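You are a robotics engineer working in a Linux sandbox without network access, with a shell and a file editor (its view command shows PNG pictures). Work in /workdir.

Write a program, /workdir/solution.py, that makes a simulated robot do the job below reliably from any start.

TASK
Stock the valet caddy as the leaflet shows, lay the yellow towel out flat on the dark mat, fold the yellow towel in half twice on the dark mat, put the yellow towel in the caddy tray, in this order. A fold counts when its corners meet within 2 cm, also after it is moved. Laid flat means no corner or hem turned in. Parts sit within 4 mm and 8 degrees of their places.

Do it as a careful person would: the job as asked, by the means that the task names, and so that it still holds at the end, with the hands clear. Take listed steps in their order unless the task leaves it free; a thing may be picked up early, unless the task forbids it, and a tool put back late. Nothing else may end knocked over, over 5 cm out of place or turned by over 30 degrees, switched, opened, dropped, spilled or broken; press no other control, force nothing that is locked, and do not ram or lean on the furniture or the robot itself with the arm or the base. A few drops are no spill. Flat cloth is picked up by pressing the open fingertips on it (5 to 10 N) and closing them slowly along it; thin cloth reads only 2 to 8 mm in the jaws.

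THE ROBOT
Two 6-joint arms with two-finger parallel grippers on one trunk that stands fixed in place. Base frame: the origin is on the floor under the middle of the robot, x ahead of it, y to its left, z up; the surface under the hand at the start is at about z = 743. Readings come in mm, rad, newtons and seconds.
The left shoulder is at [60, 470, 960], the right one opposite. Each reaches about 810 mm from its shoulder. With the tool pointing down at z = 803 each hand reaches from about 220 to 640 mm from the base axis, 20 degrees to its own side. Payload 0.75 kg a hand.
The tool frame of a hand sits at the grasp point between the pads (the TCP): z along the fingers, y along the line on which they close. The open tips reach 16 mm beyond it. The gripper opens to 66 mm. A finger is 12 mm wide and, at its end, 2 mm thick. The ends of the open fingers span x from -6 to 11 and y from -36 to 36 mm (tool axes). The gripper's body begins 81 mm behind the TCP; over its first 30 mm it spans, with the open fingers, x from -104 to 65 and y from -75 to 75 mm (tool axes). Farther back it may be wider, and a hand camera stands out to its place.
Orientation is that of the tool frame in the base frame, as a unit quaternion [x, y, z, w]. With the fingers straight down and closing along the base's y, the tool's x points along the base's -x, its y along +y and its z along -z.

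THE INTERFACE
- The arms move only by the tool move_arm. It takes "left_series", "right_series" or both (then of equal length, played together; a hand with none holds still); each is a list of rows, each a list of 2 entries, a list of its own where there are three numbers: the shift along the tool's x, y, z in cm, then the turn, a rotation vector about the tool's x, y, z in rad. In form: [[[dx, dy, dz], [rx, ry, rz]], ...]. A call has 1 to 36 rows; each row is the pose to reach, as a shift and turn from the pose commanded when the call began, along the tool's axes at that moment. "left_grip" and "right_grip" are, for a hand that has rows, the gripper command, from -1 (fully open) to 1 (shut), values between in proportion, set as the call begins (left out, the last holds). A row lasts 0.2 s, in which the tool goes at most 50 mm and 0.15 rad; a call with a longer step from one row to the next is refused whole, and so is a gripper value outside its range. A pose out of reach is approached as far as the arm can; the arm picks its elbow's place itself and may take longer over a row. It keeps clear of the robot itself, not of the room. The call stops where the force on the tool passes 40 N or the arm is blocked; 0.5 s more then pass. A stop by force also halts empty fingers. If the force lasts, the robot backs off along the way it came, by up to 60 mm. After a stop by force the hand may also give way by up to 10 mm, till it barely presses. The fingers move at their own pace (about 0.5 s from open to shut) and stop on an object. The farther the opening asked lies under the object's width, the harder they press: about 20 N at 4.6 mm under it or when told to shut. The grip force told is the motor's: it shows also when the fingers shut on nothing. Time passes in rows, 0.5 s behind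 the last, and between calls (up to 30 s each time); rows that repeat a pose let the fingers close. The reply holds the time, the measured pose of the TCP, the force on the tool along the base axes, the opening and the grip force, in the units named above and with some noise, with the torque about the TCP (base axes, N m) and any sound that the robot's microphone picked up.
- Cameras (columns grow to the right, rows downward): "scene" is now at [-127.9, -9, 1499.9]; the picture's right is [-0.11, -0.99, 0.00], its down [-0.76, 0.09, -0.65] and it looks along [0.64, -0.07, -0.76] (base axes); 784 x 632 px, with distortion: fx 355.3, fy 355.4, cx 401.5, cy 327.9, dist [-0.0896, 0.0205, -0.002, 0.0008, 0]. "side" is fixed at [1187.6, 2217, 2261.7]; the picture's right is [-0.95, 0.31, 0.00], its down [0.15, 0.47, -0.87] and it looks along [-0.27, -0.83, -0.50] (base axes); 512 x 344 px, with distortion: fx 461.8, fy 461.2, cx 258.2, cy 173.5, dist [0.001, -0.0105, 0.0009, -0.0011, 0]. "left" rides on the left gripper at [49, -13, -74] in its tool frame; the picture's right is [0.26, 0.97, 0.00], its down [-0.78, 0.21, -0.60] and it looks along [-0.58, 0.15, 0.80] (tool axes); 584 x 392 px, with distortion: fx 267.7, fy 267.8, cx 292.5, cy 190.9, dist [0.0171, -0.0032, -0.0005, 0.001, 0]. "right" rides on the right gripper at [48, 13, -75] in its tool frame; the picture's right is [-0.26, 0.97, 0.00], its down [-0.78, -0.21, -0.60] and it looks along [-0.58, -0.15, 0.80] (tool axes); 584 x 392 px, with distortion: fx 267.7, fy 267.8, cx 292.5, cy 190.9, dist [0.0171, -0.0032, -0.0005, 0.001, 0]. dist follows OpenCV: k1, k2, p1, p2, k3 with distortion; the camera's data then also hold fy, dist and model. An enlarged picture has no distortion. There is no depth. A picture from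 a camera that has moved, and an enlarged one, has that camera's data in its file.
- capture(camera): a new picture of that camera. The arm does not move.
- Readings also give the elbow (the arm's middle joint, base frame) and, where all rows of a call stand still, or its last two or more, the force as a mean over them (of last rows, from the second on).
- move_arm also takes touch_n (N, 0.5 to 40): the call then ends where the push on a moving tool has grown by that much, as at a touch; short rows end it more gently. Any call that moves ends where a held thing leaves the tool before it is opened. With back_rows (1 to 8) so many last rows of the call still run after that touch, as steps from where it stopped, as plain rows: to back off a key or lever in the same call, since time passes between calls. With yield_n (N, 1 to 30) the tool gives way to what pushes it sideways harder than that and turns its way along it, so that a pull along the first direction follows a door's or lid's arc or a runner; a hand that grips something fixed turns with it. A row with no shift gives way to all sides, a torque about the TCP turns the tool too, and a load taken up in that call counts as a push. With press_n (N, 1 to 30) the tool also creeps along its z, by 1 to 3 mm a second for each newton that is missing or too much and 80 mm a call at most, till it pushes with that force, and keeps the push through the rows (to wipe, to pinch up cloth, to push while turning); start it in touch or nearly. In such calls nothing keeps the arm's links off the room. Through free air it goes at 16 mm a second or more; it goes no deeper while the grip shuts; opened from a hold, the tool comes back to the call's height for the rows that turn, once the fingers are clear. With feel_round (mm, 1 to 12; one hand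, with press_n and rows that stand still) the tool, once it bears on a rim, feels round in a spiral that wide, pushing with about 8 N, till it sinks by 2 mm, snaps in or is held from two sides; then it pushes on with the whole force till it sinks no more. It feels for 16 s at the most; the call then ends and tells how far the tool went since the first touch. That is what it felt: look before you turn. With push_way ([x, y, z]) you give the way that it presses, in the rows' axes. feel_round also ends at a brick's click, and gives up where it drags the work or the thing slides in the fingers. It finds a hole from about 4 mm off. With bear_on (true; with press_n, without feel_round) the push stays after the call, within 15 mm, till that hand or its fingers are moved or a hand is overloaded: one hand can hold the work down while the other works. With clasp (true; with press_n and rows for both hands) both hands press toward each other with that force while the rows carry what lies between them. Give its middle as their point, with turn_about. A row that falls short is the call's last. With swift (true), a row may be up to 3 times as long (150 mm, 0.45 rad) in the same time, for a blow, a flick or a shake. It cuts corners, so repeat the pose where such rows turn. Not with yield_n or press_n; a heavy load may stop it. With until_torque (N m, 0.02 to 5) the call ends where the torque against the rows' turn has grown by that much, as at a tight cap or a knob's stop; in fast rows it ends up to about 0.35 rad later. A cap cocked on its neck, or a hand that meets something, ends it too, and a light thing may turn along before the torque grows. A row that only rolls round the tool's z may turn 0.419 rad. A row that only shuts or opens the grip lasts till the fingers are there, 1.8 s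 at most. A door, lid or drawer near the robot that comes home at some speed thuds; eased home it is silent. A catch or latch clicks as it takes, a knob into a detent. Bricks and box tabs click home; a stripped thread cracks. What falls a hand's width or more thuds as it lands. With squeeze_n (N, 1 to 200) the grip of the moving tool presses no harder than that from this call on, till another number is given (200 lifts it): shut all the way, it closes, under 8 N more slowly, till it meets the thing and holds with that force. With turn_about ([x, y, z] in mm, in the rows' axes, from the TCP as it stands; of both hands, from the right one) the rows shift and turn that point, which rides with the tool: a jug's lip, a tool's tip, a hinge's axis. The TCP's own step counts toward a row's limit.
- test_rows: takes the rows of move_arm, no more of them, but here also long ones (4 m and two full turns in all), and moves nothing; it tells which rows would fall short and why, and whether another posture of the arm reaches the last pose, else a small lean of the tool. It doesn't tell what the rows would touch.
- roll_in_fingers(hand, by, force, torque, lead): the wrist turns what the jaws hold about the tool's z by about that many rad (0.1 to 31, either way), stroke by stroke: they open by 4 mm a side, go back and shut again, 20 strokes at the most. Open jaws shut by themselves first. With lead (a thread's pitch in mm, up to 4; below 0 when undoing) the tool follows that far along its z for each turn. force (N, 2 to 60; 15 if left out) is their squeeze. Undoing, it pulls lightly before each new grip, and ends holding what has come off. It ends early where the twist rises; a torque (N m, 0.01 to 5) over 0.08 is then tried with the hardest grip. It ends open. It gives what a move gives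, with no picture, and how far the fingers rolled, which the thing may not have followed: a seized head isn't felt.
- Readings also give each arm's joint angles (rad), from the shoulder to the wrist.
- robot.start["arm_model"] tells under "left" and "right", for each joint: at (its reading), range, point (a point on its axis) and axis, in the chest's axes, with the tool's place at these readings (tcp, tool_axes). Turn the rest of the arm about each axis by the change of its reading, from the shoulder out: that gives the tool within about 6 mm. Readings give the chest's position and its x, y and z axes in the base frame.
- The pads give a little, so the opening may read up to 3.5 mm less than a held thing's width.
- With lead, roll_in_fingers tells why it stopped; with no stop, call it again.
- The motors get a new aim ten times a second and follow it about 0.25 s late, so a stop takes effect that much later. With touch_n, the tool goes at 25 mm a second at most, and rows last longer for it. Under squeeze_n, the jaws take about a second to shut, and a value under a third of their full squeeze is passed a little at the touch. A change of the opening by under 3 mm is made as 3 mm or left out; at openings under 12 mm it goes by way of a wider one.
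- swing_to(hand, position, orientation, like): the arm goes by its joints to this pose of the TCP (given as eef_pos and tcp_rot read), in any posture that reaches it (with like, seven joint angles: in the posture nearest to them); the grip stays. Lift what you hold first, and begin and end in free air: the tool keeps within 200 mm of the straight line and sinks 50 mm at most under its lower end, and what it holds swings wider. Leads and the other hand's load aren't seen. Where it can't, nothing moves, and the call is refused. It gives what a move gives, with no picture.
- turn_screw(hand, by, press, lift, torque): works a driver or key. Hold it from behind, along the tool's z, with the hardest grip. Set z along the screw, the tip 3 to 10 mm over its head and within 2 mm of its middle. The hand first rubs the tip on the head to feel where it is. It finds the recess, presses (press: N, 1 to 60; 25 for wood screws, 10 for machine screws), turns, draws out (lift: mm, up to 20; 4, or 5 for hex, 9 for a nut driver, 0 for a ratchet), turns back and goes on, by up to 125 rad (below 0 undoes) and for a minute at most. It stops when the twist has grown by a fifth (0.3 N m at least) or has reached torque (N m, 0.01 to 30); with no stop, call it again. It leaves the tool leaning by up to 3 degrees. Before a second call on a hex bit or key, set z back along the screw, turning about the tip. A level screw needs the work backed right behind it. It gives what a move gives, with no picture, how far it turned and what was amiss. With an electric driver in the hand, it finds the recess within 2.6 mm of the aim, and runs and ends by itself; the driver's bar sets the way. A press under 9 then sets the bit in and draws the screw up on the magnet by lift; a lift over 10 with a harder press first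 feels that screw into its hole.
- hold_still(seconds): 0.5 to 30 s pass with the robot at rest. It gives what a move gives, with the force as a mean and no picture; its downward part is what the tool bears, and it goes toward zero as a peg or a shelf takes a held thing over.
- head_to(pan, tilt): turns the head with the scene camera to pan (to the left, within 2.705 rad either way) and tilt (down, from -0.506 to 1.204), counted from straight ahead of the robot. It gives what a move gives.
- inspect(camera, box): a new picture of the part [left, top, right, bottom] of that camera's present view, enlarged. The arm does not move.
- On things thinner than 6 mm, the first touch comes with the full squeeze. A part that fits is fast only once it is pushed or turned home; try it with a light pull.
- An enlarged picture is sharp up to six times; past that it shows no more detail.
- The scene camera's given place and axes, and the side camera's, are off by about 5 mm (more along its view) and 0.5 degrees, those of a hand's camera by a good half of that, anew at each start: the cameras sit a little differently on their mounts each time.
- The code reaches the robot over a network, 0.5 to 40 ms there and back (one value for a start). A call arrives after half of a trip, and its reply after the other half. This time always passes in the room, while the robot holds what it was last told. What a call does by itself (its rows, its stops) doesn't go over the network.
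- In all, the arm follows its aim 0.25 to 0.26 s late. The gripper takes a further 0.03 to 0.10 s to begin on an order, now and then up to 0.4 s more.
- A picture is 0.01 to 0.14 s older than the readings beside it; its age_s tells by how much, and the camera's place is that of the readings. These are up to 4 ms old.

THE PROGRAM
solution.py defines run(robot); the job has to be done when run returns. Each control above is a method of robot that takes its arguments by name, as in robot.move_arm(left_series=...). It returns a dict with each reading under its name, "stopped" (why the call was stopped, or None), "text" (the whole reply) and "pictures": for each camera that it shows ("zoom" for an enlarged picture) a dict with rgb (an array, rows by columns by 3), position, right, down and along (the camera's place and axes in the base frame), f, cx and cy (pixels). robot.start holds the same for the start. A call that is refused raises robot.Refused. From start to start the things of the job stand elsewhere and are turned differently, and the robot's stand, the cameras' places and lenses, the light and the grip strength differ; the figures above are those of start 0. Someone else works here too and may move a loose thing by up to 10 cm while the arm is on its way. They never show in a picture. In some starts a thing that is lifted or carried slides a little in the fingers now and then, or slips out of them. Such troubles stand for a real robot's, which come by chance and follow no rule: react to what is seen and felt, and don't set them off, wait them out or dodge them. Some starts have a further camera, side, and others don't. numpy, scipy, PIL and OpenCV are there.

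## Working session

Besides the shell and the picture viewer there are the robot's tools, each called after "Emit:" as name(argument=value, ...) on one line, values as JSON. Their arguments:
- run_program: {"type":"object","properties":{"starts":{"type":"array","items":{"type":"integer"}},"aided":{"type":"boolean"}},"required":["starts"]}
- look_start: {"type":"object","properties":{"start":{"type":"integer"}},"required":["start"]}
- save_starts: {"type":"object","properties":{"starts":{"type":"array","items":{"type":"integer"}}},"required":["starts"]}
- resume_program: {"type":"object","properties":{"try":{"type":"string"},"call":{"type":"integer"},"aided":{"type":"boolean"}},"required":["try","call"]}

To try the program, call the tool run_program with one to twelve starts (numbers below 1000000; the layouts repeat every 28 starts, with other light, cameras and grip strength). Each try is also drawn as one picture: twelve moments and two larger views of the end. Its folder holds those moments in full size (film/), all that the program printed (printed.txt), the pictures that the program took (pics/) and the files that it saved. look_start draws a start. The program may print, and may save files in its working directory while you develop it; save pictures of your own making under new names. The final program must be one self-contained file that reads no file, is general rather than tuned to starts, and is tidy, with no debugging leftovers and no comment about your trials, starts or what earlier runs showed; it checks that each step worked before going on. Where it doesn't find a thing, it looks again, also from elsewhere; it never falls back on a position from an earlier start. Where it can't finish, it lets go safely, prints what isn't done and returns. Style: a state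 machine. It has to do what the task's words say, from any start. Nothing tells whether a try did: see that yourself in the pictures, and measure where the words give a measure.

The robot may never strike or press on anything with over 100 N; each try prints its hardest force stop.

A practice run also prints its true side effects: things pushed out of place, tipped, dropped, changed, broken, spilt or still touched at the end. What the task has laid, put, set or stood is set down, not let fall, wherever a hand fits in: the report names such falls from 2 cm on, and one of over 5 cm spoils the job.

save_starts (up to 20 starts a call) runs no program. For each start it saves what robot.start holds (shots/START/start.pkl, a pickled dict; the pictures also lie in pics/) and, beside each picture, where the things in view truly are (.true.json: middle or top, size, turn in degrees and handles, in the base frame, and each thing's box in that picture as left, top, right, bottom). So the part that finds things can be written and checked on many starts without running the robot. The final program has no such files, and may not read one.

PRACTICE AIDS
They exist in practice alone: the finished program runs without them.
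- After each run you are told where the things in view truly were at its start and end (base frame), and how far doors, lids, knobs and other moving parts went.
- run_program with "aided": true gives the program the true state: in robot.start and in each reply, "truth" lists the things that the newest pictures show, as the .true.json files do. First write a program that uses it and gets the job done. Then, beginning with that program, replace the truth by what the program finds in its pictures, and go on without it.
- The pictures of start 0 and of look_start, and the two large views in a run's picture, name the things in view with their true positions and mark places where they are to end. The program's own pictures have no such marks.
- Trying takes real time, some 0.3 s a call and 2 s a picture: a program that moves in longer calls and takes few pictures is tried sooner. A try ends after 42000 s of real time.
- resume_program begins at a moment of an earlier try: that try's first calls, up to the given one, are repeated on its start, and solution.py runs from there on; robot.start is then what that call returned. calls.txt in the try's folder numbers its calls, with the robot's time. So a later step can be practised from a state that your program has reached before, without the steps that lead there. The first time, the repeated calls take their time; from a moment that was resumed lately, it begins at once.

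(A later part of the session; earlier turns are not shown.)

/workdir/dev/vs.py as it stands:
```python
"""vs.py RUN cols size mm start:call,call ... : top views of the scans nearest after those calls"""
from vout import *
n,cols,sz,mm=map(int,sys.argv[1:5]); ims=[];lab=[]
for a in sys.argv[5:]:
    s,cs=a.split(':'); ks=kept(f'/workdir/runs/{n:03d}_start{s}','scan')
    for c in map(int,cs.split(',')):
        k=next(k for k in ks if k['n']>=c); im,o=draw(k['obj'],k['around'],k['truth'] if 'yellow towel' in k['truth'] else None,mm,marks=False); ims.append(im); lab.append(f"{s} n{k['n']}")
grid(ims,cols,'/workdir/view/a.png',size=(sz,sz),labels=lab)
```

Emit:
run_program(starts=[392,393,396,397,398,400,403,405,407,411,414,416], aided=true)

```text
start 392: the program ran to its end; ended at 1421 s after 826 calls; force stops 0; side effects: none; picture: runs/136_start392/film.png
truly, at the start (base frame, mm): valet caddy middle [484.0, -532.0, 760.0], turned 27.0 degrees; glass cleaner bottle middle [378.0, 299.0, 800.0], turned 156.0 degrees; wax bottle middle [512.0, 391.0, 800.0], turned -160.0 degrees; wheel cleaner bottle middle [388.0, 218.0, 800.0], turned -94.0 degrees; touch-up paint stick middle [352.0, 128.0, 782.0], turned 45.0 degrees; lacquer stick middle [385.0, 359.0, 782.0], turned -57.0 degrees; door seal stick middle [309.0, 306.0, 782.0], turned 166.0 degrees; lock oil stick middle [405.0, 160.0, 782.0], turned -21.0 degrees; yellow towel middle [598.0, 225.0, 760.0], its own corners [[612.0, 260.0, 741.0], [672.0, 174.0, 741.0], [700.0, 210.0, 757.0], [453.0, 243.0, 741.0]], 25% lying open; dark mat top [485.0, -110.0, 743.0], turned -90.0 degrees; caddy tray top [511.0, -585.0, 744.0], turned 27.0 degrees
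truly, at the end (base frame, mm): valet caddy middle [484.0, -532.0, 760.0], turned 27.0 degrees; glass cleaner bottle middle [365.0, -450.0, 808.0], turned -4.0 degrees; wax bottle middle [425.0, -419.0, 808.0], turned 96.0 degrees; wheel cleaner bottle middle [487.0, -388.0, 808.0], turned -66.0 degrees; touch-up paint stick middle [384.0, -505.0, 790.0], turned 40.0 degrees; lacquer stick middle [431.0, -483.0, 790.0], turned 145.0 degrees; door seal stick middle [476.0, -459.0, 790.0], turned 172.0 degrees; lock oil stick middle [520.0, -436.0, 790.0], turned 24.0 degrees; yellow towel middle [444.0, -66.0, 745.0], its own corners [[594.0, 87.0, 755.0], [595.0, -216.0, 750.0], [354.0, -209.0, 764.0], [354.0, 85.0, 756.0]], 85% lying open; dark mat top [485.0, -110.0, 743.0], turned -90.0 degrees; caddy tray top [511.0, -585.0, 744.0], turned 27.0 degrees

start 393: the program ran to its end; ended at 1316 s after 793 calls; force stops 0; side effects: none; picture: runs/136_start393/film.png
truly, at the start (base frame, mm): valet caddy middle [439.0, -522.0, 760.0], turned 40.0 degrees; glass cleaner bottle middle [367.0, 435.0, 800.0], turned 121.0 degrees; wax bottle middle [318.0, 204.0, 800.0], turned -105.0 degrees; wheel cleaner bottle middle [328.0, 309.0, 800.0], turned -101.0 degrees; touch-up paint stick middle [248.0, 214.0, 782.0], turned -25.0 degrees; lacquer stick middle [327.0, 373.0, 782.0], turned 0.0 degrees; door seal stick middle [234.0, 355.0, 782.0], turned 169.0 degrees; lock oil stick middle [272.0, 308.0, 782.0], turned 165.0 degrees; yellow towel middle [555.0, 270.0, 762.0], its own corners [[553.0, 299.0, 741.0], [642.0, 264.0, 749.0], [637.0, 253.0, 774.0], [411.0, 285.0, 743.0]], 24% lying open; dark mat top [435.0, -60.0, 743.0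], turned -90.0 degrees; caddy tray top [477.0, -567.0, 744.0], turned 40.0 degrees
truly, at the end (base frame, mm): valet caddy middle [439.0, -522.0, 760.0], turned 40.0 degrees; glass cleaner bottle middle [305.0, -468.0, 808.0], turned -4.0 degrees; wax bottle middle [358.0, -424.0, 808.0], turned 179.0 degrees; wheel cleaner bottle middle [411.0, -381.0, 808.0], turned 52.0 degrees; touch-up paint stick middle [336.0, -518.0, 790.0], turned 51.0 degrees; lacquer stick middle [377.0, -486.0, 790.0], turned -152.0 degrees; door seal stick middle [415.0, -452.0, 790.0], turned 178.0 degrees; lock oil stick middle [455.0, -420.0, 790.0], turned -104.0 degrees; yellow towel middle [425.0, -28.0, 746.0], its own corners [[266.0, -180.0, 753.0], [278.0, 114.0, 751.0], [587.0, 121.0, 744.0], [571.0, -188.0, 744.0]], 93% lying open; dark mat top [435.0, -60.0, 743.0], turned -90.0 degrees; caddy tray top [477.0, -567.0, 744.0], turned 40.0 degrees; valet leaflet middle [801.0, -222.0, 873.0], turned -86.0 degrees
MATCH_ONCE: the towel's corners lie too far apart
DOUBLE: the towel is not held by a corner

start 396: the program ran to its end; ended at 1978 s after 1140 calls; force stops 0; side effects: none; picture: runs/136_start396/film.png
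truly, at the start (base frame, mm): valet caddy middle [420.0, -564.0, 760.0], turned -47.0 degrees; glass cleaner bottle middle [329.0, 307.0, 800.0], turned -85.0 degrees; wax bottle middle [303.0, 135.0, 800.0], turned -50.0 degrees; wheel cleaner bottle middle [309.0, 224.0, 800.0], turned -102.0 degrees; touch-up paint stick middle [435.0, 355.0, 782.0], turned 176.0 degrees; lacquer stick middle [310.0, 398.0, 782.0], turned 10.0 degrees; door seal stick middle [240.0, 232.0, 782.0], turned -13.0 degrees; lock oil stick middle [396.0, 410.0, 782.0], turned -148.0 degrees; yellow towel middle [501.0, 238.0, 758.0], its own corners [[481.0, 268.0, 742.0], [577.0, 173.0, 762.0], [555.0, 165.0, 769.0], [373.0, 314.0, 741.0]], 31% lying open; dark mat top [435.0, -110.0, 743.0], turned -90.0 degrees; caddy tray top [377.0, -605.0, 744.0], turned -47.0 degrees
truly, at the end (base frame, mm): valet caddy middle [420.0, -564.0, 760.0], turned -47.0 degrees; glass cleaner bottle middle [466.0, -428.0, 808.0], turned 164.0 degrees; wax bottle middle [512.0, -476.0, 808.0], turned 139.0 degrees; wheel cleaner bottle middle [559.0, -526.0, 808.0], turned -154.0 degrees; touch-up paint stick middle [418.0, -462.0, 790.0], turned 105.0 degrees; lacquer stick middle [452.0, -498.0, 790.0], turned -22.0 degrees; door seal stick middle [487.0, -536.0, 790.0], turned -16.0 degrees; lock oil stick middle [523.0, -574.0, 790.0], turned -174.0 degrees; yellow towel middle [452.0, -17.0, 745.0], its own corners [[619.0, 133.0, 750.0], [599.0, -172.0, 753.0], [287.0, -168.0, 744.0], [316.0, 147.0, 741.0]], 97% lying open; dark mat top [435.0, -110.0, 743.0], turned -90.0 degrees; caddy tray top [377.0, -605.0, 744.0], turned -47.0 degrees
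TURN_BACK: the towel is out of reach
TURN_BACK: the towel is out of reach
TURN_BACK: the towel is out of reach
TURN_BACK: the towel is out of reach
TURN_BACK: the towel is out of reach
TURN_BACK: the towel is out of reach
TURN_BACK: the towel is out of reach
TURN_BACK: the towel is out of reach
TURN_BACK: the towel is out of reach
TURN_BACK: the towel is out of reach
TURN_BACK: the towel is out of reach
TURN_BACK: the towel is out of reach
TURN_BACK: the towel is out of reach
TURN_BACK: the towel is out of reach
TURN_BACK: the towel is out of reach
TURN_BACK: the towel is out of reach
TURN_BACK: the towel is out of reach
TURN_BACK: the towel is out of reach
TURN_BACK: the towel is out of reach
TURN_BACK: the towel is out of reach
TURN_BACK: the towel is out of reach
TURN_BACK: the towel is out of reach
TURN_BACK: the towel is out of reach
TURN_BACK: the towel is out of reach
Not done: lay the towel out flat; fold it twice; put it in the tray

start 397: the program ran to its end; ended at 1619 s after 984 calls; force stops 0; side effects: none; picture: runs/136_start397/film.png
truly, at the start (base frame, mm): valet caddy middle [531.0, -583.0, 760.0], turned -31.0 degrees; glass cleaner bottle middle [467.0, 308.0, 800.0], turned -119.0 degrees; wax bottle middle [324.0, 342.0, 800.0], turned -11.0 degrees; wheel cleaner bottle middle [360.0, 181.0, 800.0], turned 109.0 degrees; touch-up paint stick middle [394.0, 265.0, 782.0], turned -8.0 degrees; lacquer stick middle [330.0, 115.0, 782.0], turned 87.0 degrees; door seal stick middle [343.0, 266.0, 782.0], turned 169.0 degrees; lock oil stick middle [389.0, 118.0, 782.0], turned 159.0 degrees; yellow towel middle [602.0, 248.0, 759.0], its own corners [[578.0, 275.0, 741.0], [691.0, 199.0, 759.0], [647.0, 211.0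, 779.0], [491.0, 319.0, 748.0]], 28% lying open; dark mat top [485.0, -160.0, 743.0], turned -90.0 degrees; caddy tray top [501.0, -634.0, 744.0], turned -31.0 degrees
truly, at the end (base frame, mm): valet caddy middle [531.0, -583.0, 760.0], turned -31.0 degrees; glass cleaner bottle middle [536.0, -438.0, 808.0], turned 142.0 degrees; wax bottle middle [595.0, -473.0, 808.0], turned -109.0 degrees; wheel cleaner bottle middle [653.0, -509.0, 808.0], turned 166.0 degrees; touch-up paint stick middle [500.0, -486.0, 790.0], turned -87.0 degrees; lacquer stick middle [543.0, -511.0, 790.0], turned 49.0 degrees; door seal stick middle [587.0, -537.0, 790.0], turned 118.0 degrees; lock oil stick middle [632.0, -563.0, 790.0], turned 147.0 degrees; yellow towel middle [490.0, -636.0, 749.0], its own corners [[386.0, -649.0, 763.0], [398.0, -666.0, 745.0], [388.0, -662.0, 745.0], [391.0, -652.0, 745.0]], 26% lying open; dark mat top [485.0, -160.0, 743.0], turned -90.0 degrees; caddy tray top [501.0, -634.0, 744.0], turned -31.0 degrees

start 398: the program ran to its end; ended at 1532 s after 904 calls; force stops 0; side effects: none; picture: runs/136_start398/film.png
truly, at the start (base frame, mm): valet caddy middle [467.0, -399.0, 760.0], turned -69.0 degrees; glass cleaner bottle middle [425.0, 508.0, 800.0], turned -137.0 degrees; wax bottle middle [380.0, 303.0, 800.0], turned -114.0 degrees; wheel cleaner bottle middle [337.0, 534.0, 800.0], turned 111.0 degrees; touch-up paint stick middle [298.0, 329.0, 782.0], turned 84.0 degrees; lacquer stick middle [251.0, 454.0, 782.0], turned -164.0 degrees; door seal stick middle [250.0, 288.0, 782.0], turned 157.0 degrees; lock oil stick middle [332.0, 416.0, 782.0], turned 85.0 degrees; yellow towel middle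 [593.0, 409.0, 760.0], its own corners [[589.0, 421.0, 743.0], [666.0, 361.0, 750.0], [615.0, 404.0, 771.0], [452.0, 466.0, 741.0]], 27% lying open; dark mat top [435.0, 40.0, 743.0], turned -90.0 degrees; caddy tray top [411.0, -420.0, 744.0], turned -69.0 degrees
truly, at the end (base frame, mm): valet caddy middle [467.0, -399.0, 760.0], turned -69.0 degrees; glass cleaner bottle middle [561.0, -290.0, 808.0], turned -55.0 degrees; wax bottle middle [586.0, -353.0, 808.0], turned 160.0 degrees; wheel cleaner bottle middle [609.0, -418.0, 808.0], turned 44.0 degrees; touch-up paint stick middle [504.0, -303.0, 790.0], turned 38.0 degrees; lacquer stick middle [522.0, -352.0, 790.0], turned 162.0 degrees; door seal stick middle [539.0, -398.0, 790.0], turned 172.0 degrees; lock oil stick middle [557.0, -446.0, 790.0], turned 33.0 degrees; yellow towel middle [450.0, -18.0, 745.0], its own corners [[592.0, -191.0, 741.0], [616.0, 123.0, 744.0], [330.0, 139.0, 761.0], [280.0, -157.0, 750.0]], 96% lying open; dark mat top [435.0, 40.0, 743.0], turned -90.0 degrees; caddy tray top [411.0, -420.0, 744.0], turned -69.0 degrees
MATCH_AGAIN: the second fold is not even
DOUBLE: the towel is not held by a corner

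start 400: the program ran to its end; ended at 1610 s after 917 calls; force stops 0; side effects: none; picture: runs/136_start400/film.png
truly, at the start (base frame, mm): valet caddy middle [418.0, -484.0, 760.0], turned 16.0 degrees; glass cleaner bottle middle [352.0, 355.0, 800.0], turned -101.0 degrees; wax bottle middle [267.0, 320.0, 800.0], turned 60.0 degrees; wheel cleaner bottle middle [342.0, 247.0, 800.0], turned -127.0 degrees; touch-up paint stick middle [411.0, 451.0, 782.0], turned -54.0 degrees; lacquer stick middle [260.0, 202.0, 782.0], turned -94.0 degrees; door seal stick middle [275.0, 434.0, 782.0], turned -127.0 degrees; lock oil stick middle [251.0, 258.0, 782.0], turned -72.0 degrees; yellow towel middle [545.0, 288.0, 758.0], its own corners [[516.0, 324.0, 747.0], [651.0, 238.0, 764.0], [570.0, 306.0, 780.0], [425.0, 338.0, 741.0]], 27% lying open; dark mat top [435.0, -60.0, 743.0], turned -90.0 degrees; caddy tray top [434.0, -541.0, 744.0], turned 16.0 degrees
truly, at the end (base frame, mm): valet caddy middle [418.0, -484.0, 760.0], turned 16.0 degrees; glass cleaner bottle middle [318.0, -381.0, 808.0], turned 175.0 degrees; wax bottle middle [382.0, -362.0, 808.0], turned 63.0 degrees; wheel cleaner bottle middle [447.0, -343.0, 808.0], turned -114.0 degrees; touch-up paint stick middle [325.0, -440.0, 790.0], turned -115.0 degrees; lacquer stick middle [374.0, -425.0, 790.0], turned -46.0 degrees; door seal stick middle [424.0, -412.0, 790.0], turned 41.0 degrees; lock oil stick middle [472.0, -397.0, 790.0], turned -3.0 degrees; yellow towel middle [428.0, -28.0, 745.0], its own corners [[598.0, 114.0, 745.0], [566.0, -198.0, 744.0], [335.0, -170.0, 749.0], [289.0, 123.0, 745.0]], 89% lying open; dark mat top [435.0, -60.0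, 743.0], turned -90.0 degrees; caddy tray top [434.0, -541.0, 744.0], turned 16.0 degrees; valet leaflet middle [786.0, -292.0, 873.0], turned -99.0 degrees

start 403: the program ran to its end; ended at 1669 s after 987 calls; force stops 0; side effects: none; picture: runs/136_start403/film.png
truly, at the start (base frame, mm): valet caddy middle [420.0, -424.0, 760.0], turned 2.0 degrees; glass cleaner bottle middle [310.0, 481.0, 800.0], turned 83.0 degrees; wax bottle middle [337.0, 301.0, 800.0], turned -98.0 degrees; wheel cleaner bottle middle [327.0, 362.0, 800.0], turned -5.0 degrees; touch-up paint stick middle [391.0, 547.0, 782.0], turned -110.0 degrees; lacquer stick middle [249.0, 292.0, 782.0], turned 141.0 degrees; door seal stick middle [284.0, 423.0, 782.0], turned -159.0 degrees; lock oil stick middle [241.0, 368.0, 782.0], turned 156.0 degrees; yellow towel middle [559.0, 409.0, 760.0], its own corners [[542.0, 449.0, 748.0], [644.0, 395.0, 741.0], [564.0, 388.0, 791.0], [449.0, 488.0, 741.0]], 27% lying open; dark mat top [435.0, 40.0, 743.0], turned -90.0 degrees; caddy tray top [422.0, -483.0, 744.0], turned 2.0 degrees; valet leaflet middle [743.0, -206.0, 873.0], turned -106.0 degrees
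truly, at the end (base frame, mm): valet caddy middle [420.0, -424.0, 760.0], turned 2.0 degrees; glass cleaner bottle middle [346.0, -300.0, 808.0], turned -51.0 degrees; wax bottle middle [414.0, -298.0, 808.0], turned 97.0 degrees; wheel cleaner bottle middle [484.0, -294.0, 808.0], turned 34.0 degrees; touch-up paint stick middle [341.0, -359.0, 790.0], turned 156.0 degrees; lacquer stick middle [392.0, -356.0, 790.0], turned -179.0 degrees; door seal stick middle [442.0, -355.0, 790.0], turned 148.0 degrees; lock oil stick middle [493.0, -353.0, 790.0], turned -144.0 degrees; yellow towel middle [441.0, -66.0, 748.0], its own corners [[292.0, -148.0, 749.0], [567.0, -129.0, 749.0], [584.0, -69.0, 744.0], [296.0, -148.0, 744.0]], 44% lying open; dark mat top [435.0, 40.0, 743.0], turned -90.0 degrees; caddy tray top [422.0, -483.0, 744.0], turned 2.0 degrees; valet leaflet middle [743.0, -206.0, 873.0], turned -106.0 degrees

start 405: the program ran to its end; ended at 1625 s after 916 calls; force stops 0; side effects: none; picture: runs/136_start405/film.png
truly, at the start (base frame, mm): valet caddy middle [350.0, -482.0, 760.0], turned 6.0 degrees; glass cleaner bottle middle [272.0, 342.0, 800.0], turned -94.0 degrees; wax bottle middle [360.0, 210.0, 800.0], turned 155.0 degrees; wheel cleaner bottle middle [410.0, 448.0, 800.0], turned 47.0 degrees; touch-up paint stick middle [240.0, 403.0, 782.0], turned 166.0 degrees; lacquer stick middle [335.0, 344.0, 782.0], turned -30.0 degrees; door seal stick middle [299.0, 216.0, 782.0], turned 44.0 degrees; lock oil stick middle [335.0, 411.0, 782.0], turned 80.0 degrees; yellow towel middle [571.0, 299.0, 755.0], its own corners [[570.0, 306.0, 741.0], [650.0, 271.0, 741.0], [536.0, 232.0, 763.0], [431.0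, 387.0, 741.0]], 31% lying open; dark mat top [435.0, -60.0, 743.0], turned -90.0 degrees; caddy tray top [356.0, -541.0, 744.0], turned 6.0 degrees
truly, at the end (base frame, mm): valet caddy middle [350.0, -482.0, 760.0], turned 6.0 degrees; glass cleaner bottle middle [269.0, -363.0, 808.0], turned -177.0 degrees; wax bottle middle [336.0, -356.0, 808.0], turned 84.0 degrees; wheel cleaner bottle middle [404.0, -349.0, 808.0], turned 85.0 degrees; touch-up paint stick middle [267.0, -423.0, 790.0], turned 179.0 degrees; lacquer stick middle [318.0, -417.0, 790.0], turned -31.0 degrees; door seal stick middle [368.0, -411.0, 790.0], turned 66.0 degrees; lock oil stick middle [418.0, -407.0, 790.0], turned 111.0 degrees; yellow towel middle [482.0, 112.0, 755.0], its own corners [[569.0, 200.0, 756.0], [466.0, 38.0, 744.0], [577.0, 120.0, 763.0], [296.0, 138.0, 768.0]], 36% lying open; dark mat top [435.0, -60.0, 743.0], turned -90.0 degrees; caddy tray top [356.0, -541.0, 744.0], turned 6.0 degrees

start 407: the program ran to its end; ended at 1282 s after 725 calls; force stops 0; side effects: none; picture: runs/136_start407/film.png
truly, at the start (base frame, mm): valet caddy middle [440.0, -464.0, 760.0], turned 68.0 degrees; glass cleaner bottle middle [493.0, 423.0, 800.0], turned -175.0 degrees; wax bottle middle [258.0, 208.0, 800.0], turned -178.0 degrees; wheel cleaner bottle middle [324.0, 286.0, 800.0], turned -118.0 degrees; touch-up paint stick middle [380.0, 418.0, 782.0], turned 24.0 degrees; lacquer stick middle [352.0, 176.0, 782.0], turned 148.0 degrees; door seal stick middle [249.0, 396.0, 782.0], turned -96.0 degrees; lock oil stick middle [246.0, 268.0, 782.0], turned 90.0 degrees; yellow towel middle [501.0, 288.0, 758.0], its own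 corners [[481.0, 318.0, 742.0], [577.0, 223.0, 762.0], [555.0, 215.0, 769.0], [373.0, 364.0, 741.0]], 31% lying open; dark mat top [435.0, -60.0, 743.0], turned -90.0 degrees; caddy tray top [494.0, -486.0, 744.0], turned 68.0 degrees
truly, at the end (base frame, mm): valet caddy middle [440.0, -464.0, 760.0], turned 68.0 degrees; glass cleaner bottle middle [297.0, -480.0, 808.0], turned 107.0 degrees; wax bottle middle [321.0, -417.0, 808.0], turned 157.0 degrees; wheel cleaner bottle middle [348.0, -353.0, 808.0], turned 61.0 degrees; touch-up paint stick middle [348.0, -508.0, 790.0], turned 48.0 degrees; lacquer stick middle [249.0, 245.0, 752.0], turned -58.0 degrees; door seal stick middle [387.0, -414.0, 790.0], turned -21.0 degrees; lock oil stick middle [406.0, -368.0, 790.0], turned -154.0 degrees; yellow towel middle [489.0, 261.0, 758.0], its own corners [[480.0, 317.0, 741.0], [580.0, 227.0, 762.0], [562.0, 212.0, 763.0], [329.0, 252.0, 741.0]], 30% lying open; dark mat top [435.0, -60.0, 743.0], turned -90.0 degrees; caddy tray top [494.0, -486.0, 744.0], turned 68.0 degrees
HAND_OVER: the lacquer stick is not where it was
FIND_PARTS: not all parts are to be seen
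HAND_OVER: the lacquer stick is not where it was
SEAT_PART: the lacquer stick is not where it was
SEAT_PART: the lacquer stick is not where it was
HAND_OVER: the lacquer stick is not where it was
FIND_PARTS: not all parts are to be seen
HAND_OVER: the lacquer stick is not where it was
SEAT_PART: the lacquer stick is not where it was
HAND_OVER: the lacquer stick is not where it was
SEAT_PART: the lacquer stick is not where it was
SEAT_PART: the lacquer stick is not where it was
HAND_OVER: the lacquer stick is not where it was
Not done: stock the caddy; lay the towel out flat; fold it twice; put it in the tray

start 411: the program ran to its end; ended at 1149 s after 691 calls; force stops 0; side effects: none; picture: runs/136_start411/film.png
truly, at the start (base frame, mm): valet caddy middle [394.0, -407.0, 760.0], turned 88.0 degrees; glass cleaner bottle middle [368.0, 267.0, 800.0], turned -125.0 degrees; wax bottle middle [517.0, 468.0, 800.0], turned -104.0 degrees; wheel cleaner bottle middle [398.0, 511.0, 800.0], turned -166.0 degrees; touch-up paint stick middle [316.0, 440.0, 782.0], turned 60.0 degrees; lacquer stick middle [269.0, 238.0, 782.0], turned -70.0 degrees; door seal stick middle [329.0, 363.0, 782.0], turned -35.0 degrees; lock oil stick middle [248.0, 300.0, 782.0], turned -169.0 degrees; yellow towel middle [554.0, 319.0, 761.0], its own corners [[557.0, 332.0, 741.0], [646.0, 289.0, 757.0], [552.0, 248.0, 761.0], [417.0, 368.0, 741.0]], 29% lying open; dark mat top [435.0, -10.0, 743.0], turned -90.0 degrees; caddy tray top [453.0, -408.0, 744.0], turned 88.0 degrees
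truly, at the end (base frame, mm): valet caddy middle [394.0, -407.0, 760.0], turned 88.0 degrees; glass cleaner bottle middle [265.0, -472.0, 808.0], turned -160.0 degrees; wax bottle middle [266.0, -404.0, 808.0], turned 148.0 degrees; wheel cleaner bottle middle [268.0, -335.0, 808.0], turned -11.0 degrees; touch-up paint stick middle [324.0, -481.0, 790.0], turned 71.0 degrees; lacquer stick middle [325.0, -431.0, 790.0], turned -141.0 degrees; door seal stick middle [327.0, -380.0, 790.0], turned -128.0 degrees; lock oil stick middle [328.0, -328.0, 790.0], turned -48.0 degrees; yellow towel middle [341.0, -33.0, 756.0], its own corners [[428.0, 29.0, 750.0], [376.0, -163.0, 749.0], [351.0, -178.0, 744.0], [362.0, 79.0, 744.0]], 29% lying open; dark mat top [435.0, -10.0, 743.0], turned -90.0 degrees; caddy tray top [453.0, -408.0, 744.0], turned 88.0 degrees
MATCH_ONCE: the towel's edges are not to be seen
DRAW_OUT: the fingers did not catch the towel

start 414: the program ran to its end; ended at 1279 s after 742 calls; force stops 0; side effects: none; picture: runs/136_start414/film.png
truly, at the start (base frame, mm): valet caddy middle [368.0, -381.0, 760.0], turned 96.0 degrees; glass cleaner bottle middle [381.0, 509.0, 800.0], turned -90.0 degrees; wax bottle middle [316.0, 302.0, 800.0], turned -78.0 degrees; wheel cleaner bottle middle [267.0, 369.0, 800.0], turned -158.0 degrees; touch-up paint stick middle [245.0, 478.0, 782.0], turned 22.0 degrees; lacquer stick middle [320.0, 549.0, 782.0], turned 67.0 degrees; door seal stick middle [235.0, 297.0, 782.0], turned -115.0 degrees; lock oil stick middle [242.0, 551.0, 782.0], turned 16.0 degrees; yellow towel middle [487.0, 389.0, 760.0], its own corners [[457.0, 408.0, 742.0], [575.0, 330.0, 754.0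], [560.0, 341.0, 775.0], [354.0, 404.0, 742.0]], 23% lying open; dark mat top [385.0, 40.0, 743.0], turned -90.0 degrees; caddy tray top [427.0, -375.0, 744.0], turned 96.0 degrees; valet leaflet middle [733.0, -43.0, 873.0], turned -95.0 degrees
truly, at the end (base frame, mm): valet caddy middle [368.0, -381.0, 760.0], turned 96.0 degrees; glass cleaner bottle middle [248.0, -463.0, 808.0], turned -154.0 degrees; wax bottle middle [241.0, -394.0, 808.0], turned -180.0 degrees; wheel cleaner bottle middle [234.0, -326.0, 808.0], turned 80.0 degrees; touch-up paint stick middle [307.0, -465.0, 790.0], turned 88.0 degrees; lacquer stick middle [303.0, -413.0, 790.0], turned -65.0 degrees; door seal stick middle [297.0, -363.0, 790.0], turned 20.0 degrees; lock oil stick middle [292.0, -312.0, 790.0], turned -145.0 degrees; yellow towel middle [402.0, -26.0, 747.0], its own corners [[581.0, 95.0, 747.0], [272.0, 145.0, 754.0], [324.0, -154.0, 744.0], [493.0, -185.0, 757.0]], 81% lying open; dark mat top [385.0, 40.0, 743.0], turned -90.0 degrees; caddy tray top [427.0, -375.0, 744.0], turned 96.0 degrees; valet leaflet middle [733.0, -43.0, 873.0], turned -95.0 degrees
TAKE_SECOND: no second corner of the towel stands out
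TAKE_SECOND: no second corner of the towel stands out
TAKE_SECOND: no second corner of the towel stands out

start 416: the program ran to its end; ended at 1808 s after 1015 calls; force stops 0; side effects: none; picture: runs/136_start416/film.png
truly, at the start (base frame, mm): valet caddy middle [471.0, -518.0, 760.0], turned -72.0 degrees; glass cleaner bottle middle [307.0, 288.0, 800.0], turned -118.0 degrees; wax bottle middle [401.0, 147.0, 800.0], turned -83.0 degrees; wheel cleaner bottle middle [386.0, 245.0, 800.0], turned -98.0 degrees; touch-up paint stick middle [372.0, 318.0, 782.0], turned -20.0 degrees; lacquer stick middle [301.0, 156.0, 782.0], turned 11.0 degrees; door seal stick middle [318.0, 346.0, 782.0], turned 81.0 degrees; lock oil stick middle [413.0, 392.0, 782.0], turned -115.0 degrees; yellow towel middle [612.0, 221.0, 757.0], its own corners [[591.0, 235.0, 741.0], [705.0, 181.0, 765.0], [676.0, 187.0, 782.0], [463.0, 279.0, 741.0]], 32% lying open; dark mat top [485.0, -110.0, 743.0], turned -90.0 degrees; caddy tray top [414.0, -536.0, 744.0], turned -72.0 degrees
truly, at the end (base frame, mm): valet caddy middle [471.0, -518.0, 760.0], turned -72.0 degrees; glass cleaner bottle middle [572.0, -415.0, 808.0], turned 36.0 degrees; wax bottle middle [592.0, -479.0, 808.0], turned -170.0 degrees; wheel cleaner bottle middle [612.0, -544.0, 808.0], turned 106.0 degrees; touch-up paint stick middle [513.0, -424.0, 790.0], turned -161.0 degrees; lacquer stick middle [528.0, -474.0, 790.0], turned -45.0 degrees; door seal stick middle [544.0, -521.0, 790.0], turned 30.0 degrees; lock oil stick middle [558.0, -570.0, 790.0], turned -162.0 degrees; yellow towel middle [448.0, -69.0, 745.0], its own corners [[590.0, 88.0, 752.0],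 [605.0, -221.0, 751.0], [294.0, -225.0, 744.0], [292.0, 88.0, 744.0]], 97% lying open; dark mat top [485.0, -110.0, 743.0], turned -90.0 degrees; caddy tray top [414.0, -536.0, 744.0], turned -72.0 degrees
TURN_BACK: the towel slipped out of the fingers
```

```bash
cd /workdir; cat dev/sq.py; python3 dev/sq.py 136
```

```text
"""sq.py RUN [starts]: very short sequence of the towel states"""
import sys,re,glob
run=sys.argv[1]; starts=sys.argv[2:] or sorted((d.split('start')[1] for d in glob.glob(f'/workdir/runs/{run}_start*')),key=int)
N=dict(DRAW_OUT='D',DOUBLE='',TAKE_SECOND='',OPEN_OUT='O',IRON='I',SPREAD='S',FOLD_ONCE='F1',TURN_BACK='T',FOLD_AGAIN='F2',STOW='ST',CHECK_TRAY='C',FIND_TOWEL='')
for s in starts:
    L=open(f'/workdir/runs/{run}_start{s}/log.txt').read().split('\n'); out=[]; on=False; lk=0
    for l in L:
        m=re.match(r'\[(\d+) (\d+)s (\d+)r\] (.*)',l)
        if not m: continue
        t=m[4].strip()
        if t=='== FIND_TOWEL': on=True
        if t.startswith('=='):
            st=t[3:]
            if on and N.get(st,st): out.append(N.get(st,st))
        elif t.startswith('TOWEL scan'):
            o=float(t.split('open ')[1].split()[0])
            if o>.55: out.append(f'{m[1]}:{round(o*100)}')
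        elif t.startswith('lacks') and st=='FIND_TOWEL' and '-q' not in sys.argv: out[-1]+=re.sub(r'\.0+','',t[6:])
        elif t.startswith('VARIANT laid'): out[-1]+='+-'['-' in t]
        elif re.match('TROUBLE|CRASH',t): out.append('!'+' '.join(t.split()[-3:]))
        elif t=='end': out.append(m[3]+'r')
    print(s,' '.join(out))
392 D O D O 547:84 STRETCH 577:82 STRETCH 612:85 STRETCH 645:86 S 682:95 SMOOTH 716:94 STRETCH 749:96 T 799:87 STRETCH 826:85 2619r
393 D O 471:99 SMOOTH 510:98 F1 MATCH_ONCE !too far apart D !by a corner D O 731:93 STRETCH 761:93 STRETCH 793:93 2508r
396 D O 457:94 STRETCH 490:95 SMOOTH 525:95 S 563:95 SMOOTH 596:94 STRETCH 626:95 S 664:99 SMOOTH 698:98 STRETCH 727:97 STRETCH 761:97 STRETCH 792:97 T !out of reach 807:97 T !out of reach 822:97 T !out of reach 837:97 T !out of reach 852:97 T !out of reach 867:97 T !out of reach 882:97 T !out of reach 897:97 T !out of reach 912:97 T !out of reach 927:97 T !out of reach 940:97 T !out of reach 953:97 T !out of reach 968:97 T !out of reach 983:97 T !out of reach 998:97 T !out of reach 1013:97 T !out of reach 1028:97 T !out of reach 1043:97 T !out of reach 1058:97 T !out of reach 1075:97 T !out of reach 1092:97 T !out of reach 1105:97 T !out of reach 1122:97 T !out of reach 1139:97 T !out of reach 2787r
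397 D O 471:94 STRETCH 498:94 SMOOTH 534:94 STRETCH 565:94 S 602:96 STRETCH 630:98 STRETCH 660:95 SMOOTH 691:96 T 726:99 SMOOTH 760:99 F1 MATCH_ONCE F2 MATCH_AGAIN ST C DONE 2906r
398 D O 474:99 SMOOTH 513:98 F1 MATCH_ONCE F2 MATCH_AGAIN !is not even D !by a corner D O 769:97 STRETCH 801:95 STRETCH 831:95 SMOOTH 869:95 STRETCH 904:96 2731r
400 D O 475:90 STRETCH 509:92 STRETCH 540:93 S 581:99 SMOOTH 618:98 T 658:99 SMOOTH 696:99 STRETCH 729:99 S 770:96 SMOOTH 812:96 STRETCH 845:96 T 891:90 STRETCH 917:89 2514r
403 D O 472:89 STRETCH 500:93 STRETCH 530:96 STRETCH 560:96 SMOOTH 596:96 S 635:97 SMOOTH 673:94 STRETCH 708:95 S 747:94 SMOOTH 784:93 STRETCH 816:94 T 878:98 SMOOTH 916:98 F1 MATCH_ONCE 2720r
405 D O 458:95 STRETCH 482:95 SMOOTH 520:94 S 561:95 SMOOTH 598:94 STRETCH 628:94 STRETCH 659:93 T 703:96 SMOOTH 737:95 STRETCH 765:96 S 811:95 SMOOTH 850:94 STRETCH 882:94 T 2570r
407 !where it was !to be seen !where it was !where it was !where it was !where it was !to be seen !where it was !where it was !where it was !where it was !where it was !where it was 1289r
411 D O 475:99 SMOOTH 516:98 F1 MATCH_ONCE !to be seen D !catch the towel D O 2079r
414 D !towel stands out D !towel stands out D !towel stands out D O 655:78 STRETCH 683:79 STRETCH 712:81 STRETCH 742:81 2350r
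416 D O 464:90 STRETCH 495:91 S 536:91 STRETCH 566:96 SMOOTH 604:96 T !of the fingers 641:91 STRETCH 672:96 STRETCH 704:98 SMOOTH 744:97 S 781:94 SMOOTH 815:92 STRETCH 846:97 STRETCH 876:95 T 913:95 STRETCH 944:95 STRETCH 975:95 SMOOTH 1015:97 2814r
```

```bash
cd /workdir/dev; python3 vs.py 136 6 300 440 396:457 396:490 396:525 397:471 397:498 397:565 405:458 405:482 398:769 398:801 398:831 398:904 403:472 403:500 403:530 403:560 400:475 400:540 393:731 393:793 416:464 416:495 392:547 392:645; for s in 393 398 411 397 403; do echo == $s; grep -E "TOWEL (scan|before|fold1|turned|swept|matched|rough|smoothed|fold2|in|tray|tidied)|== (SMOOTH|FOLD_ONCE)" ../runs/136_start$s/log.txt | grep -B3 -A12 "== FOLD_ONCE" | cut -c1-160; done
```

```text
== 393
[471 732s 1206r] TOWEL scan [[592.0,126.0,751.0],[565.0,-186.0,761.0],[266.0,-172.0,744.0],[276.0,144.0,745.0]] open 0.99 top 761.00 {}
[471 732s 1206r] == SMOOTH
[510 813s 1334r] TOWEL scan [[593.0,126.0,748.0],[573.0,-185.0,756.0],[266.0,-171.0,744.0],[284.0,145.0,745.0]] open 0.98 top 756.00 {}
[510 813s 1334r] == FOLD_ONCE
[511 813s 1335r] TOWEL before [[593.0,126.0,748.0],[573.0,-185.0,756.0],[266.0,-171.0,744.0],[284.0,145.0,745.0]] open 0.98 top 756.00 {}
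[531 857s 1476r] TOWEL fold1 [[289.0,-162.0,744.0],[594.0,-174.0,744.0],[601.0,-161.0,748.0],[299.0,-191.0,755.0]] open 0.45 top 779.00 {}
[536 865s 1490r] TOWEL turned [[289.0,-162.0,744.0],[594.0,-174.0,744.0],[601.0,-162.0,747.0],[299.0,-191.0,755.0]] open 0.50 top 763.00 {}
[561 895s 1557r] TOWEL swept [[281.0,-169.0,744.0],[594.0,-174.0,744.0],[601.0,-162.0,747.0],[298.0,-185.0,752.0]] open 0.50 top 763.00 {}
[617 965s 1691r] TOWEL scan [[281.0,-169.0,744.0],[595.0,-174.0,745.0],[601.0,-170.0,750.0],[297.0,-185.0,752.0]] open 0.50 top 763.00 {}
[643 1025s 1829r] TOWEL scan [[351.0,254.0,741.0],[341.0,38.0,751.0],[334.0,85.0,744.0],[323.0,264.0,741.0]] open 0.36 top 777.00 {}
[731 1185s 2330r] TOWEL scan [[267.0,-180.0,755.0],[275.0,105.0,753.0],[579.0,125.0,744.0],[571.0,-188.0,744.0]] open 0.93 top 767.00 {}
[761 1249s 2423r] TOWEL scan [[266.0,-181.0,753.0],[272.0,108.0,749.0],[578.0,125.0,744.0],[571.0,-188.0,744.0]] open 0.93 top 768.00 {}
[793 1315s 2508r] TOWEL scan [[266.0,-180.0,753.0],[278.0,114.0,751.0],[587.0,121.0,744.0],[571.0,-188.0,744.0]] open 0.93 top 769.00 {}
== 398
[474 742s 1113r] TOWEL scan [[574.0,166.0,747.0],[589.0,-152.0,749.0],[273.0,-160.0,744.0],[265.0,154.0,744.0]] open 0.99 top 751.00 {}
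[474 742s 1114r] == SMOOTH
[513 814s 1225r] TOWEL scan [[574.0,164.0,746.0],[589.0,-150.0,749.0],[274.0,-160.0,744.0],[265.0,154.0,744.0]] open 0.98 top 751.00 {}
[513 814s 1225r] == FOLD_ONCE
[514 814s 1226r] TOWEL before [[574.0,164.0,746.0],[589.0,-150.0,749.0],[274.0,-160.0,744.0],[265.0,154.0,744.0]] open 0.98 top 751.00 {}
[535 860s 1355r] TOWEL fold1 [[294.0,-142.0,744.0],[591.0,-132.0,744.0],[594.0,-138.0,745.0],[284.0,-141.0,744.0]] open 0.44 top 788.00 {}
[540 868s 1368r] TOWEL turned [[294.0,-142.0,744.0],[591.0,-132.0,744.0],[594.0,-138.0,745.0],[284.0,-141.0,744.0]] open 0.49 top 762.00 {}
[564 897s 1439r] TOWEL swept [[294.0,-142.0,744.0],[591.0,-132.0,744.0],[594.0,-138.0,745.0],[285.0,-145.0,744.0]] open 0.49 top 761.00 {}
[591 926s 1510r] TOWEL swept [[294.0,-142.0,744.0],[591.0,-133.0,744.0],[594.0,-135.0,745.0],[285.0,-145.0,744.0]] open 0.49 top 761.00 {}
[632 990s 1649r] TOWEL rough [[375.0,-141.0,751.0],[466.0,-138.0,744.0],[450.0,-174.0,744.0],[433.0,-168.0,759.0]] open 0.30 top 784.00 {}
[646 1015s 1710r] TOWEL smoothed [[381.0,-141.0,751.0],[466.0,-138.0,744.0],[450.0,-173.0,744.0],[447.0,-167.0,753.0]] open 0.30 top 782.00 {}
[651 1023s 1718r] TOWEL fold2 [[381.0,-141.0,751.0],[466.0,-138.0,744.0],[450.0,-173.0,744.0],[447.0,-167.0,753.0]] open 0.30 top 782.00 {}
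[656 1026s 1723r] TOWEL scan [[381.0,-141.0,751.0],[466.0,-138.0,744.0],[450.0,-173.0,744.0],[447.0,-167.0,753.0]] open 0.30 top 782.00 {}
[683 1089s 1871r] TOWEL scan [[380.0,230.0,747.0],[278.0,59.0,744.0],[256.0,27.0,744.0],[326.0,279.0,741.0]] open 0.35 top 775.00 {}
[769 1268s 2365r] TOWEL scan [[590.0,-188.0,741.0],[620.0,123.0,744.0],[337.0,115.0,773.0],[277.0,-157.0,750.0]] open 0.97 top 773.00 {}
[801 1332s 2448r] TOWEL scan [[590.0,-184.0,741.0],[610.0,126.0,744.0],[327.0,133.0,761.0],[279.0,-154.0,751.0]] open 0.95 top 762.00 {}
== 411
[475 731s 1092r] TOWEL scan [[573.0,174.0,745.0],[590.0,-140.0,750.0],[275.0,-156.0,744.0],[260.0,158.0,744.0]] open 0.99 top 750.00 {}
[475 731s 1092r] == SMOOTH
[516 808s 1213r] TOWEL scan [[572.0,173.0,744.0],[590.0,-138.0,749.0],[278.0,-157.0,744.0],[261.0,159.0,744.0]] open 0.98 top 751.00 {}
[516 808s 1213r] == FOLD_ONCE
[517 808s 1214r] TOWEL before [[572.0,173.0,744.0],[590.0,-138.0,749.0],[278.0,-157.0,744.0],[261.0,159.0,744.0]] open 0.98 top 751.00 {}
[537 854s 1346r] TOWEL fold1 [[287.0,-188.0,744.0],[596.0,-165.0,744.0],[584.0,-176.0,744.0],[278.0,-155.0,745.0]] open 0.48 top 774.00 {}
[542 862s 1365r] TOWEL turned [[286.0,-188.0,744.0],[596.0,-165.0,744.0],[584.0,-176.0,744.0],[277.0,-156.0,745.0]] open 0.50 top 760.00 {}
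[587 930s 1488r] TOWEL scan [[286.0,-188.0,744.0],[597.0,-165.0,744.0],[585.0,-177.0,744.0],[275.0,-173.0,746.0]] open 0.50 top 760.00 {}
[606 976s 1577r] TOWEL scan [[259.0,-158.0,744.0],[577.0,-165.0,744.0],[552.0,-171.0,744.0],[241.0,-122.0,744.0]] open 0.52 top 758.00 {}
[691 1149s 2079r] TOWEL scan [[428.0,29.0,750.0],[376.0,-163.0,749.0],[351.0,-178.0,744.0],[362.0,79.0,744.0]] open 0.29 top 779.00 {}
== 397
[726 1232s 2000r] TOWEL scan [[591.0,49.0,753.0],[602.0,-260.0,755.0],[290.0,-267.0,745.0],[290.0,32.0,752.0]] open 0.99 top 755.00 {}
[726 1232s 2001r] == SMOOTH
[760 1294s 2090r] TOWEL scan [[590.0,50.0,752.0],[603.0,-260.0,756.0],[292.0,-270.0,744.0],[291.0,33.0,752.0]] open 0.99 top 756.00 {}
[760 1294s 2090r] == FOLD_ONCE
[761 1294s 2091r] TOWEL before [[590.0,50.0,752.0],[603.0,-260.0,756.0],[292.0,-270.0,744.0],[291.0,33.0,752.0]] open 0.99 top 756.00 {}
[782 1344s 2210r] TOWEL fold1 [[321.0,-165.0,744.0],[627.0,-162.0,744.0],[627.0,-171.0,750.0],[331.0,-168.0,765.0]] open 0.46 top 787.00 {}
[787 1351s 2221r] TOWEL turned [[321.0,-165.0,744.0],[627.0,-162.0,744.0],[627.0,-171.0,750.0],[331.0,-168.0,765.0]] open 0.49 top 765.00 {}
[814 1386s 2305r] TOWEL swept [[319.0,-179.0,744.0],[627.0,-162.0,744.0],[627.0,-171.0,750.0],[332.0,-171.0,758.0]] open 0.49 top 758.00 {}
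[850 1421s 2394r] TOWEL swept [[319.0,-179.0,744.0],[628.0,-162.0,744.0],[634.0,-166.0,747.0],[336.0,-174.0,758.0]] open 0.49 top 758.00 {}
[892 1487s 2518r] TOWEL rough [[434.0,-200.0,767.0],[459.0,-195.0,744.0],[464.0,-198.0,744.0],[451.0,-197.0,748.0]] open 0.26 top 769.00 {}
[906 1512s 2585r] TOWEL smoothed [[459.0,-210.0,761.0],[459.0,-195.0,744.0],[468.0,-199.0,744.0],[459.0,-202.0,744.0]] open 0.27 top 765.00 {}
[911 1518s 2591r] TOWEL fold2 [[459.0,-210.0,761.0],[459.0,-195.0,744.0],[468.0,-199.0,744.0],[459.0,-202.0,744.0]] open 0.27 top 765.00 {}
[935 1565s 2731r] TOWEL in [[388.0,-634.0,761.0],[399.0,-666.0,745.0],[391.0,-656.0,745.0],[392.0,-647.0,745.0]] open 0.23 top 784.00 {}
[944 1576s 2750r] TOWEL tray [[388.0,-634.0,761.0],[399.0,-665.0,745.0],[391.0,-655.0,745.0],[393.0,-647.0,745.0]] open 0.26 top 770.00 {}
[982 1617s 2903r] TOWEL tidied [[386.0,-649.0,763.0],[398.0,-666.0,745.0],[388.0,-662.0,745.0],[391.0,-652.0,745.0]] open 0.26 top 768.00 {}
== 403
[878 1489s 2377r] TOWEL scan [[305.0,156.0,747.0],[300.0,-150.0,756.0],[603.0,-175.0,748.0],[611.0,139.0,757.0]] open 0.98 top 757.00 {}
[878 1489s 2377r] == SMOOTH
[916 1561s 2473r] TOWEL scan [[308.0,159.0,744.0],[300.0,-150.0,756.0],[601.0,-175.0,747.0],[615.0,137.0,754.0]] open 0.98 top 756.00 {}
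[916 1561s 2473r] == FOLD_ONCE
[917 1561s 2474r] TOWEL before [[308.0,159.0,744.0],[300.0,-150.0,756.0],[601.0,-175.0,747.0],[615.0,137.0,754.0]] open 0.98 top 756.00 {}
[937 1606s 2595r] TOWEL fold1 [[294.0,-154.0,747.0],[562.0,-124.0,748.0],[583.0,-68.0,744.0],[296.0,-148.0,744.0]] open 0.42 top 777.00 {}
[942 1613s 2607r] TOWEL turned [[294.0,-154.0,747.0],[562.0,-125.0,744.0],[584.0,-68.0,744.0],[296.0,-148.0,744.0]] open 0.45 top 773.00 {}
[964 1643s 2668r] TOWEL swept [[291.0,-147.0,749.0],[562.0,-125.0,744.0],[584.0,-68.0,744.0],[296.0,-148.0,744.0]] open 0.45 top 773.00 {}
[983 1665s 2715r] TOWEL swept [[292.0,-148.0,749.0],[567.0,-129.0,749.0],[584.0,-69.0,744.0],[296.0,-148.0,744.0]] open 0.44 top 770.00 {}Traceback (most recent call last):
  File "/workdir/dev/vs.py", line 7, in <module>
    k=next(k for k in ks if k['n']>=c); im,o=draw(k['obj'],k['around'],k['truth'] if 'yellow towel' in k['truth'] else None,mm,marks=False); ims.append(im); lab.append(f"{s} n{k['n']}")
StopIteration
```

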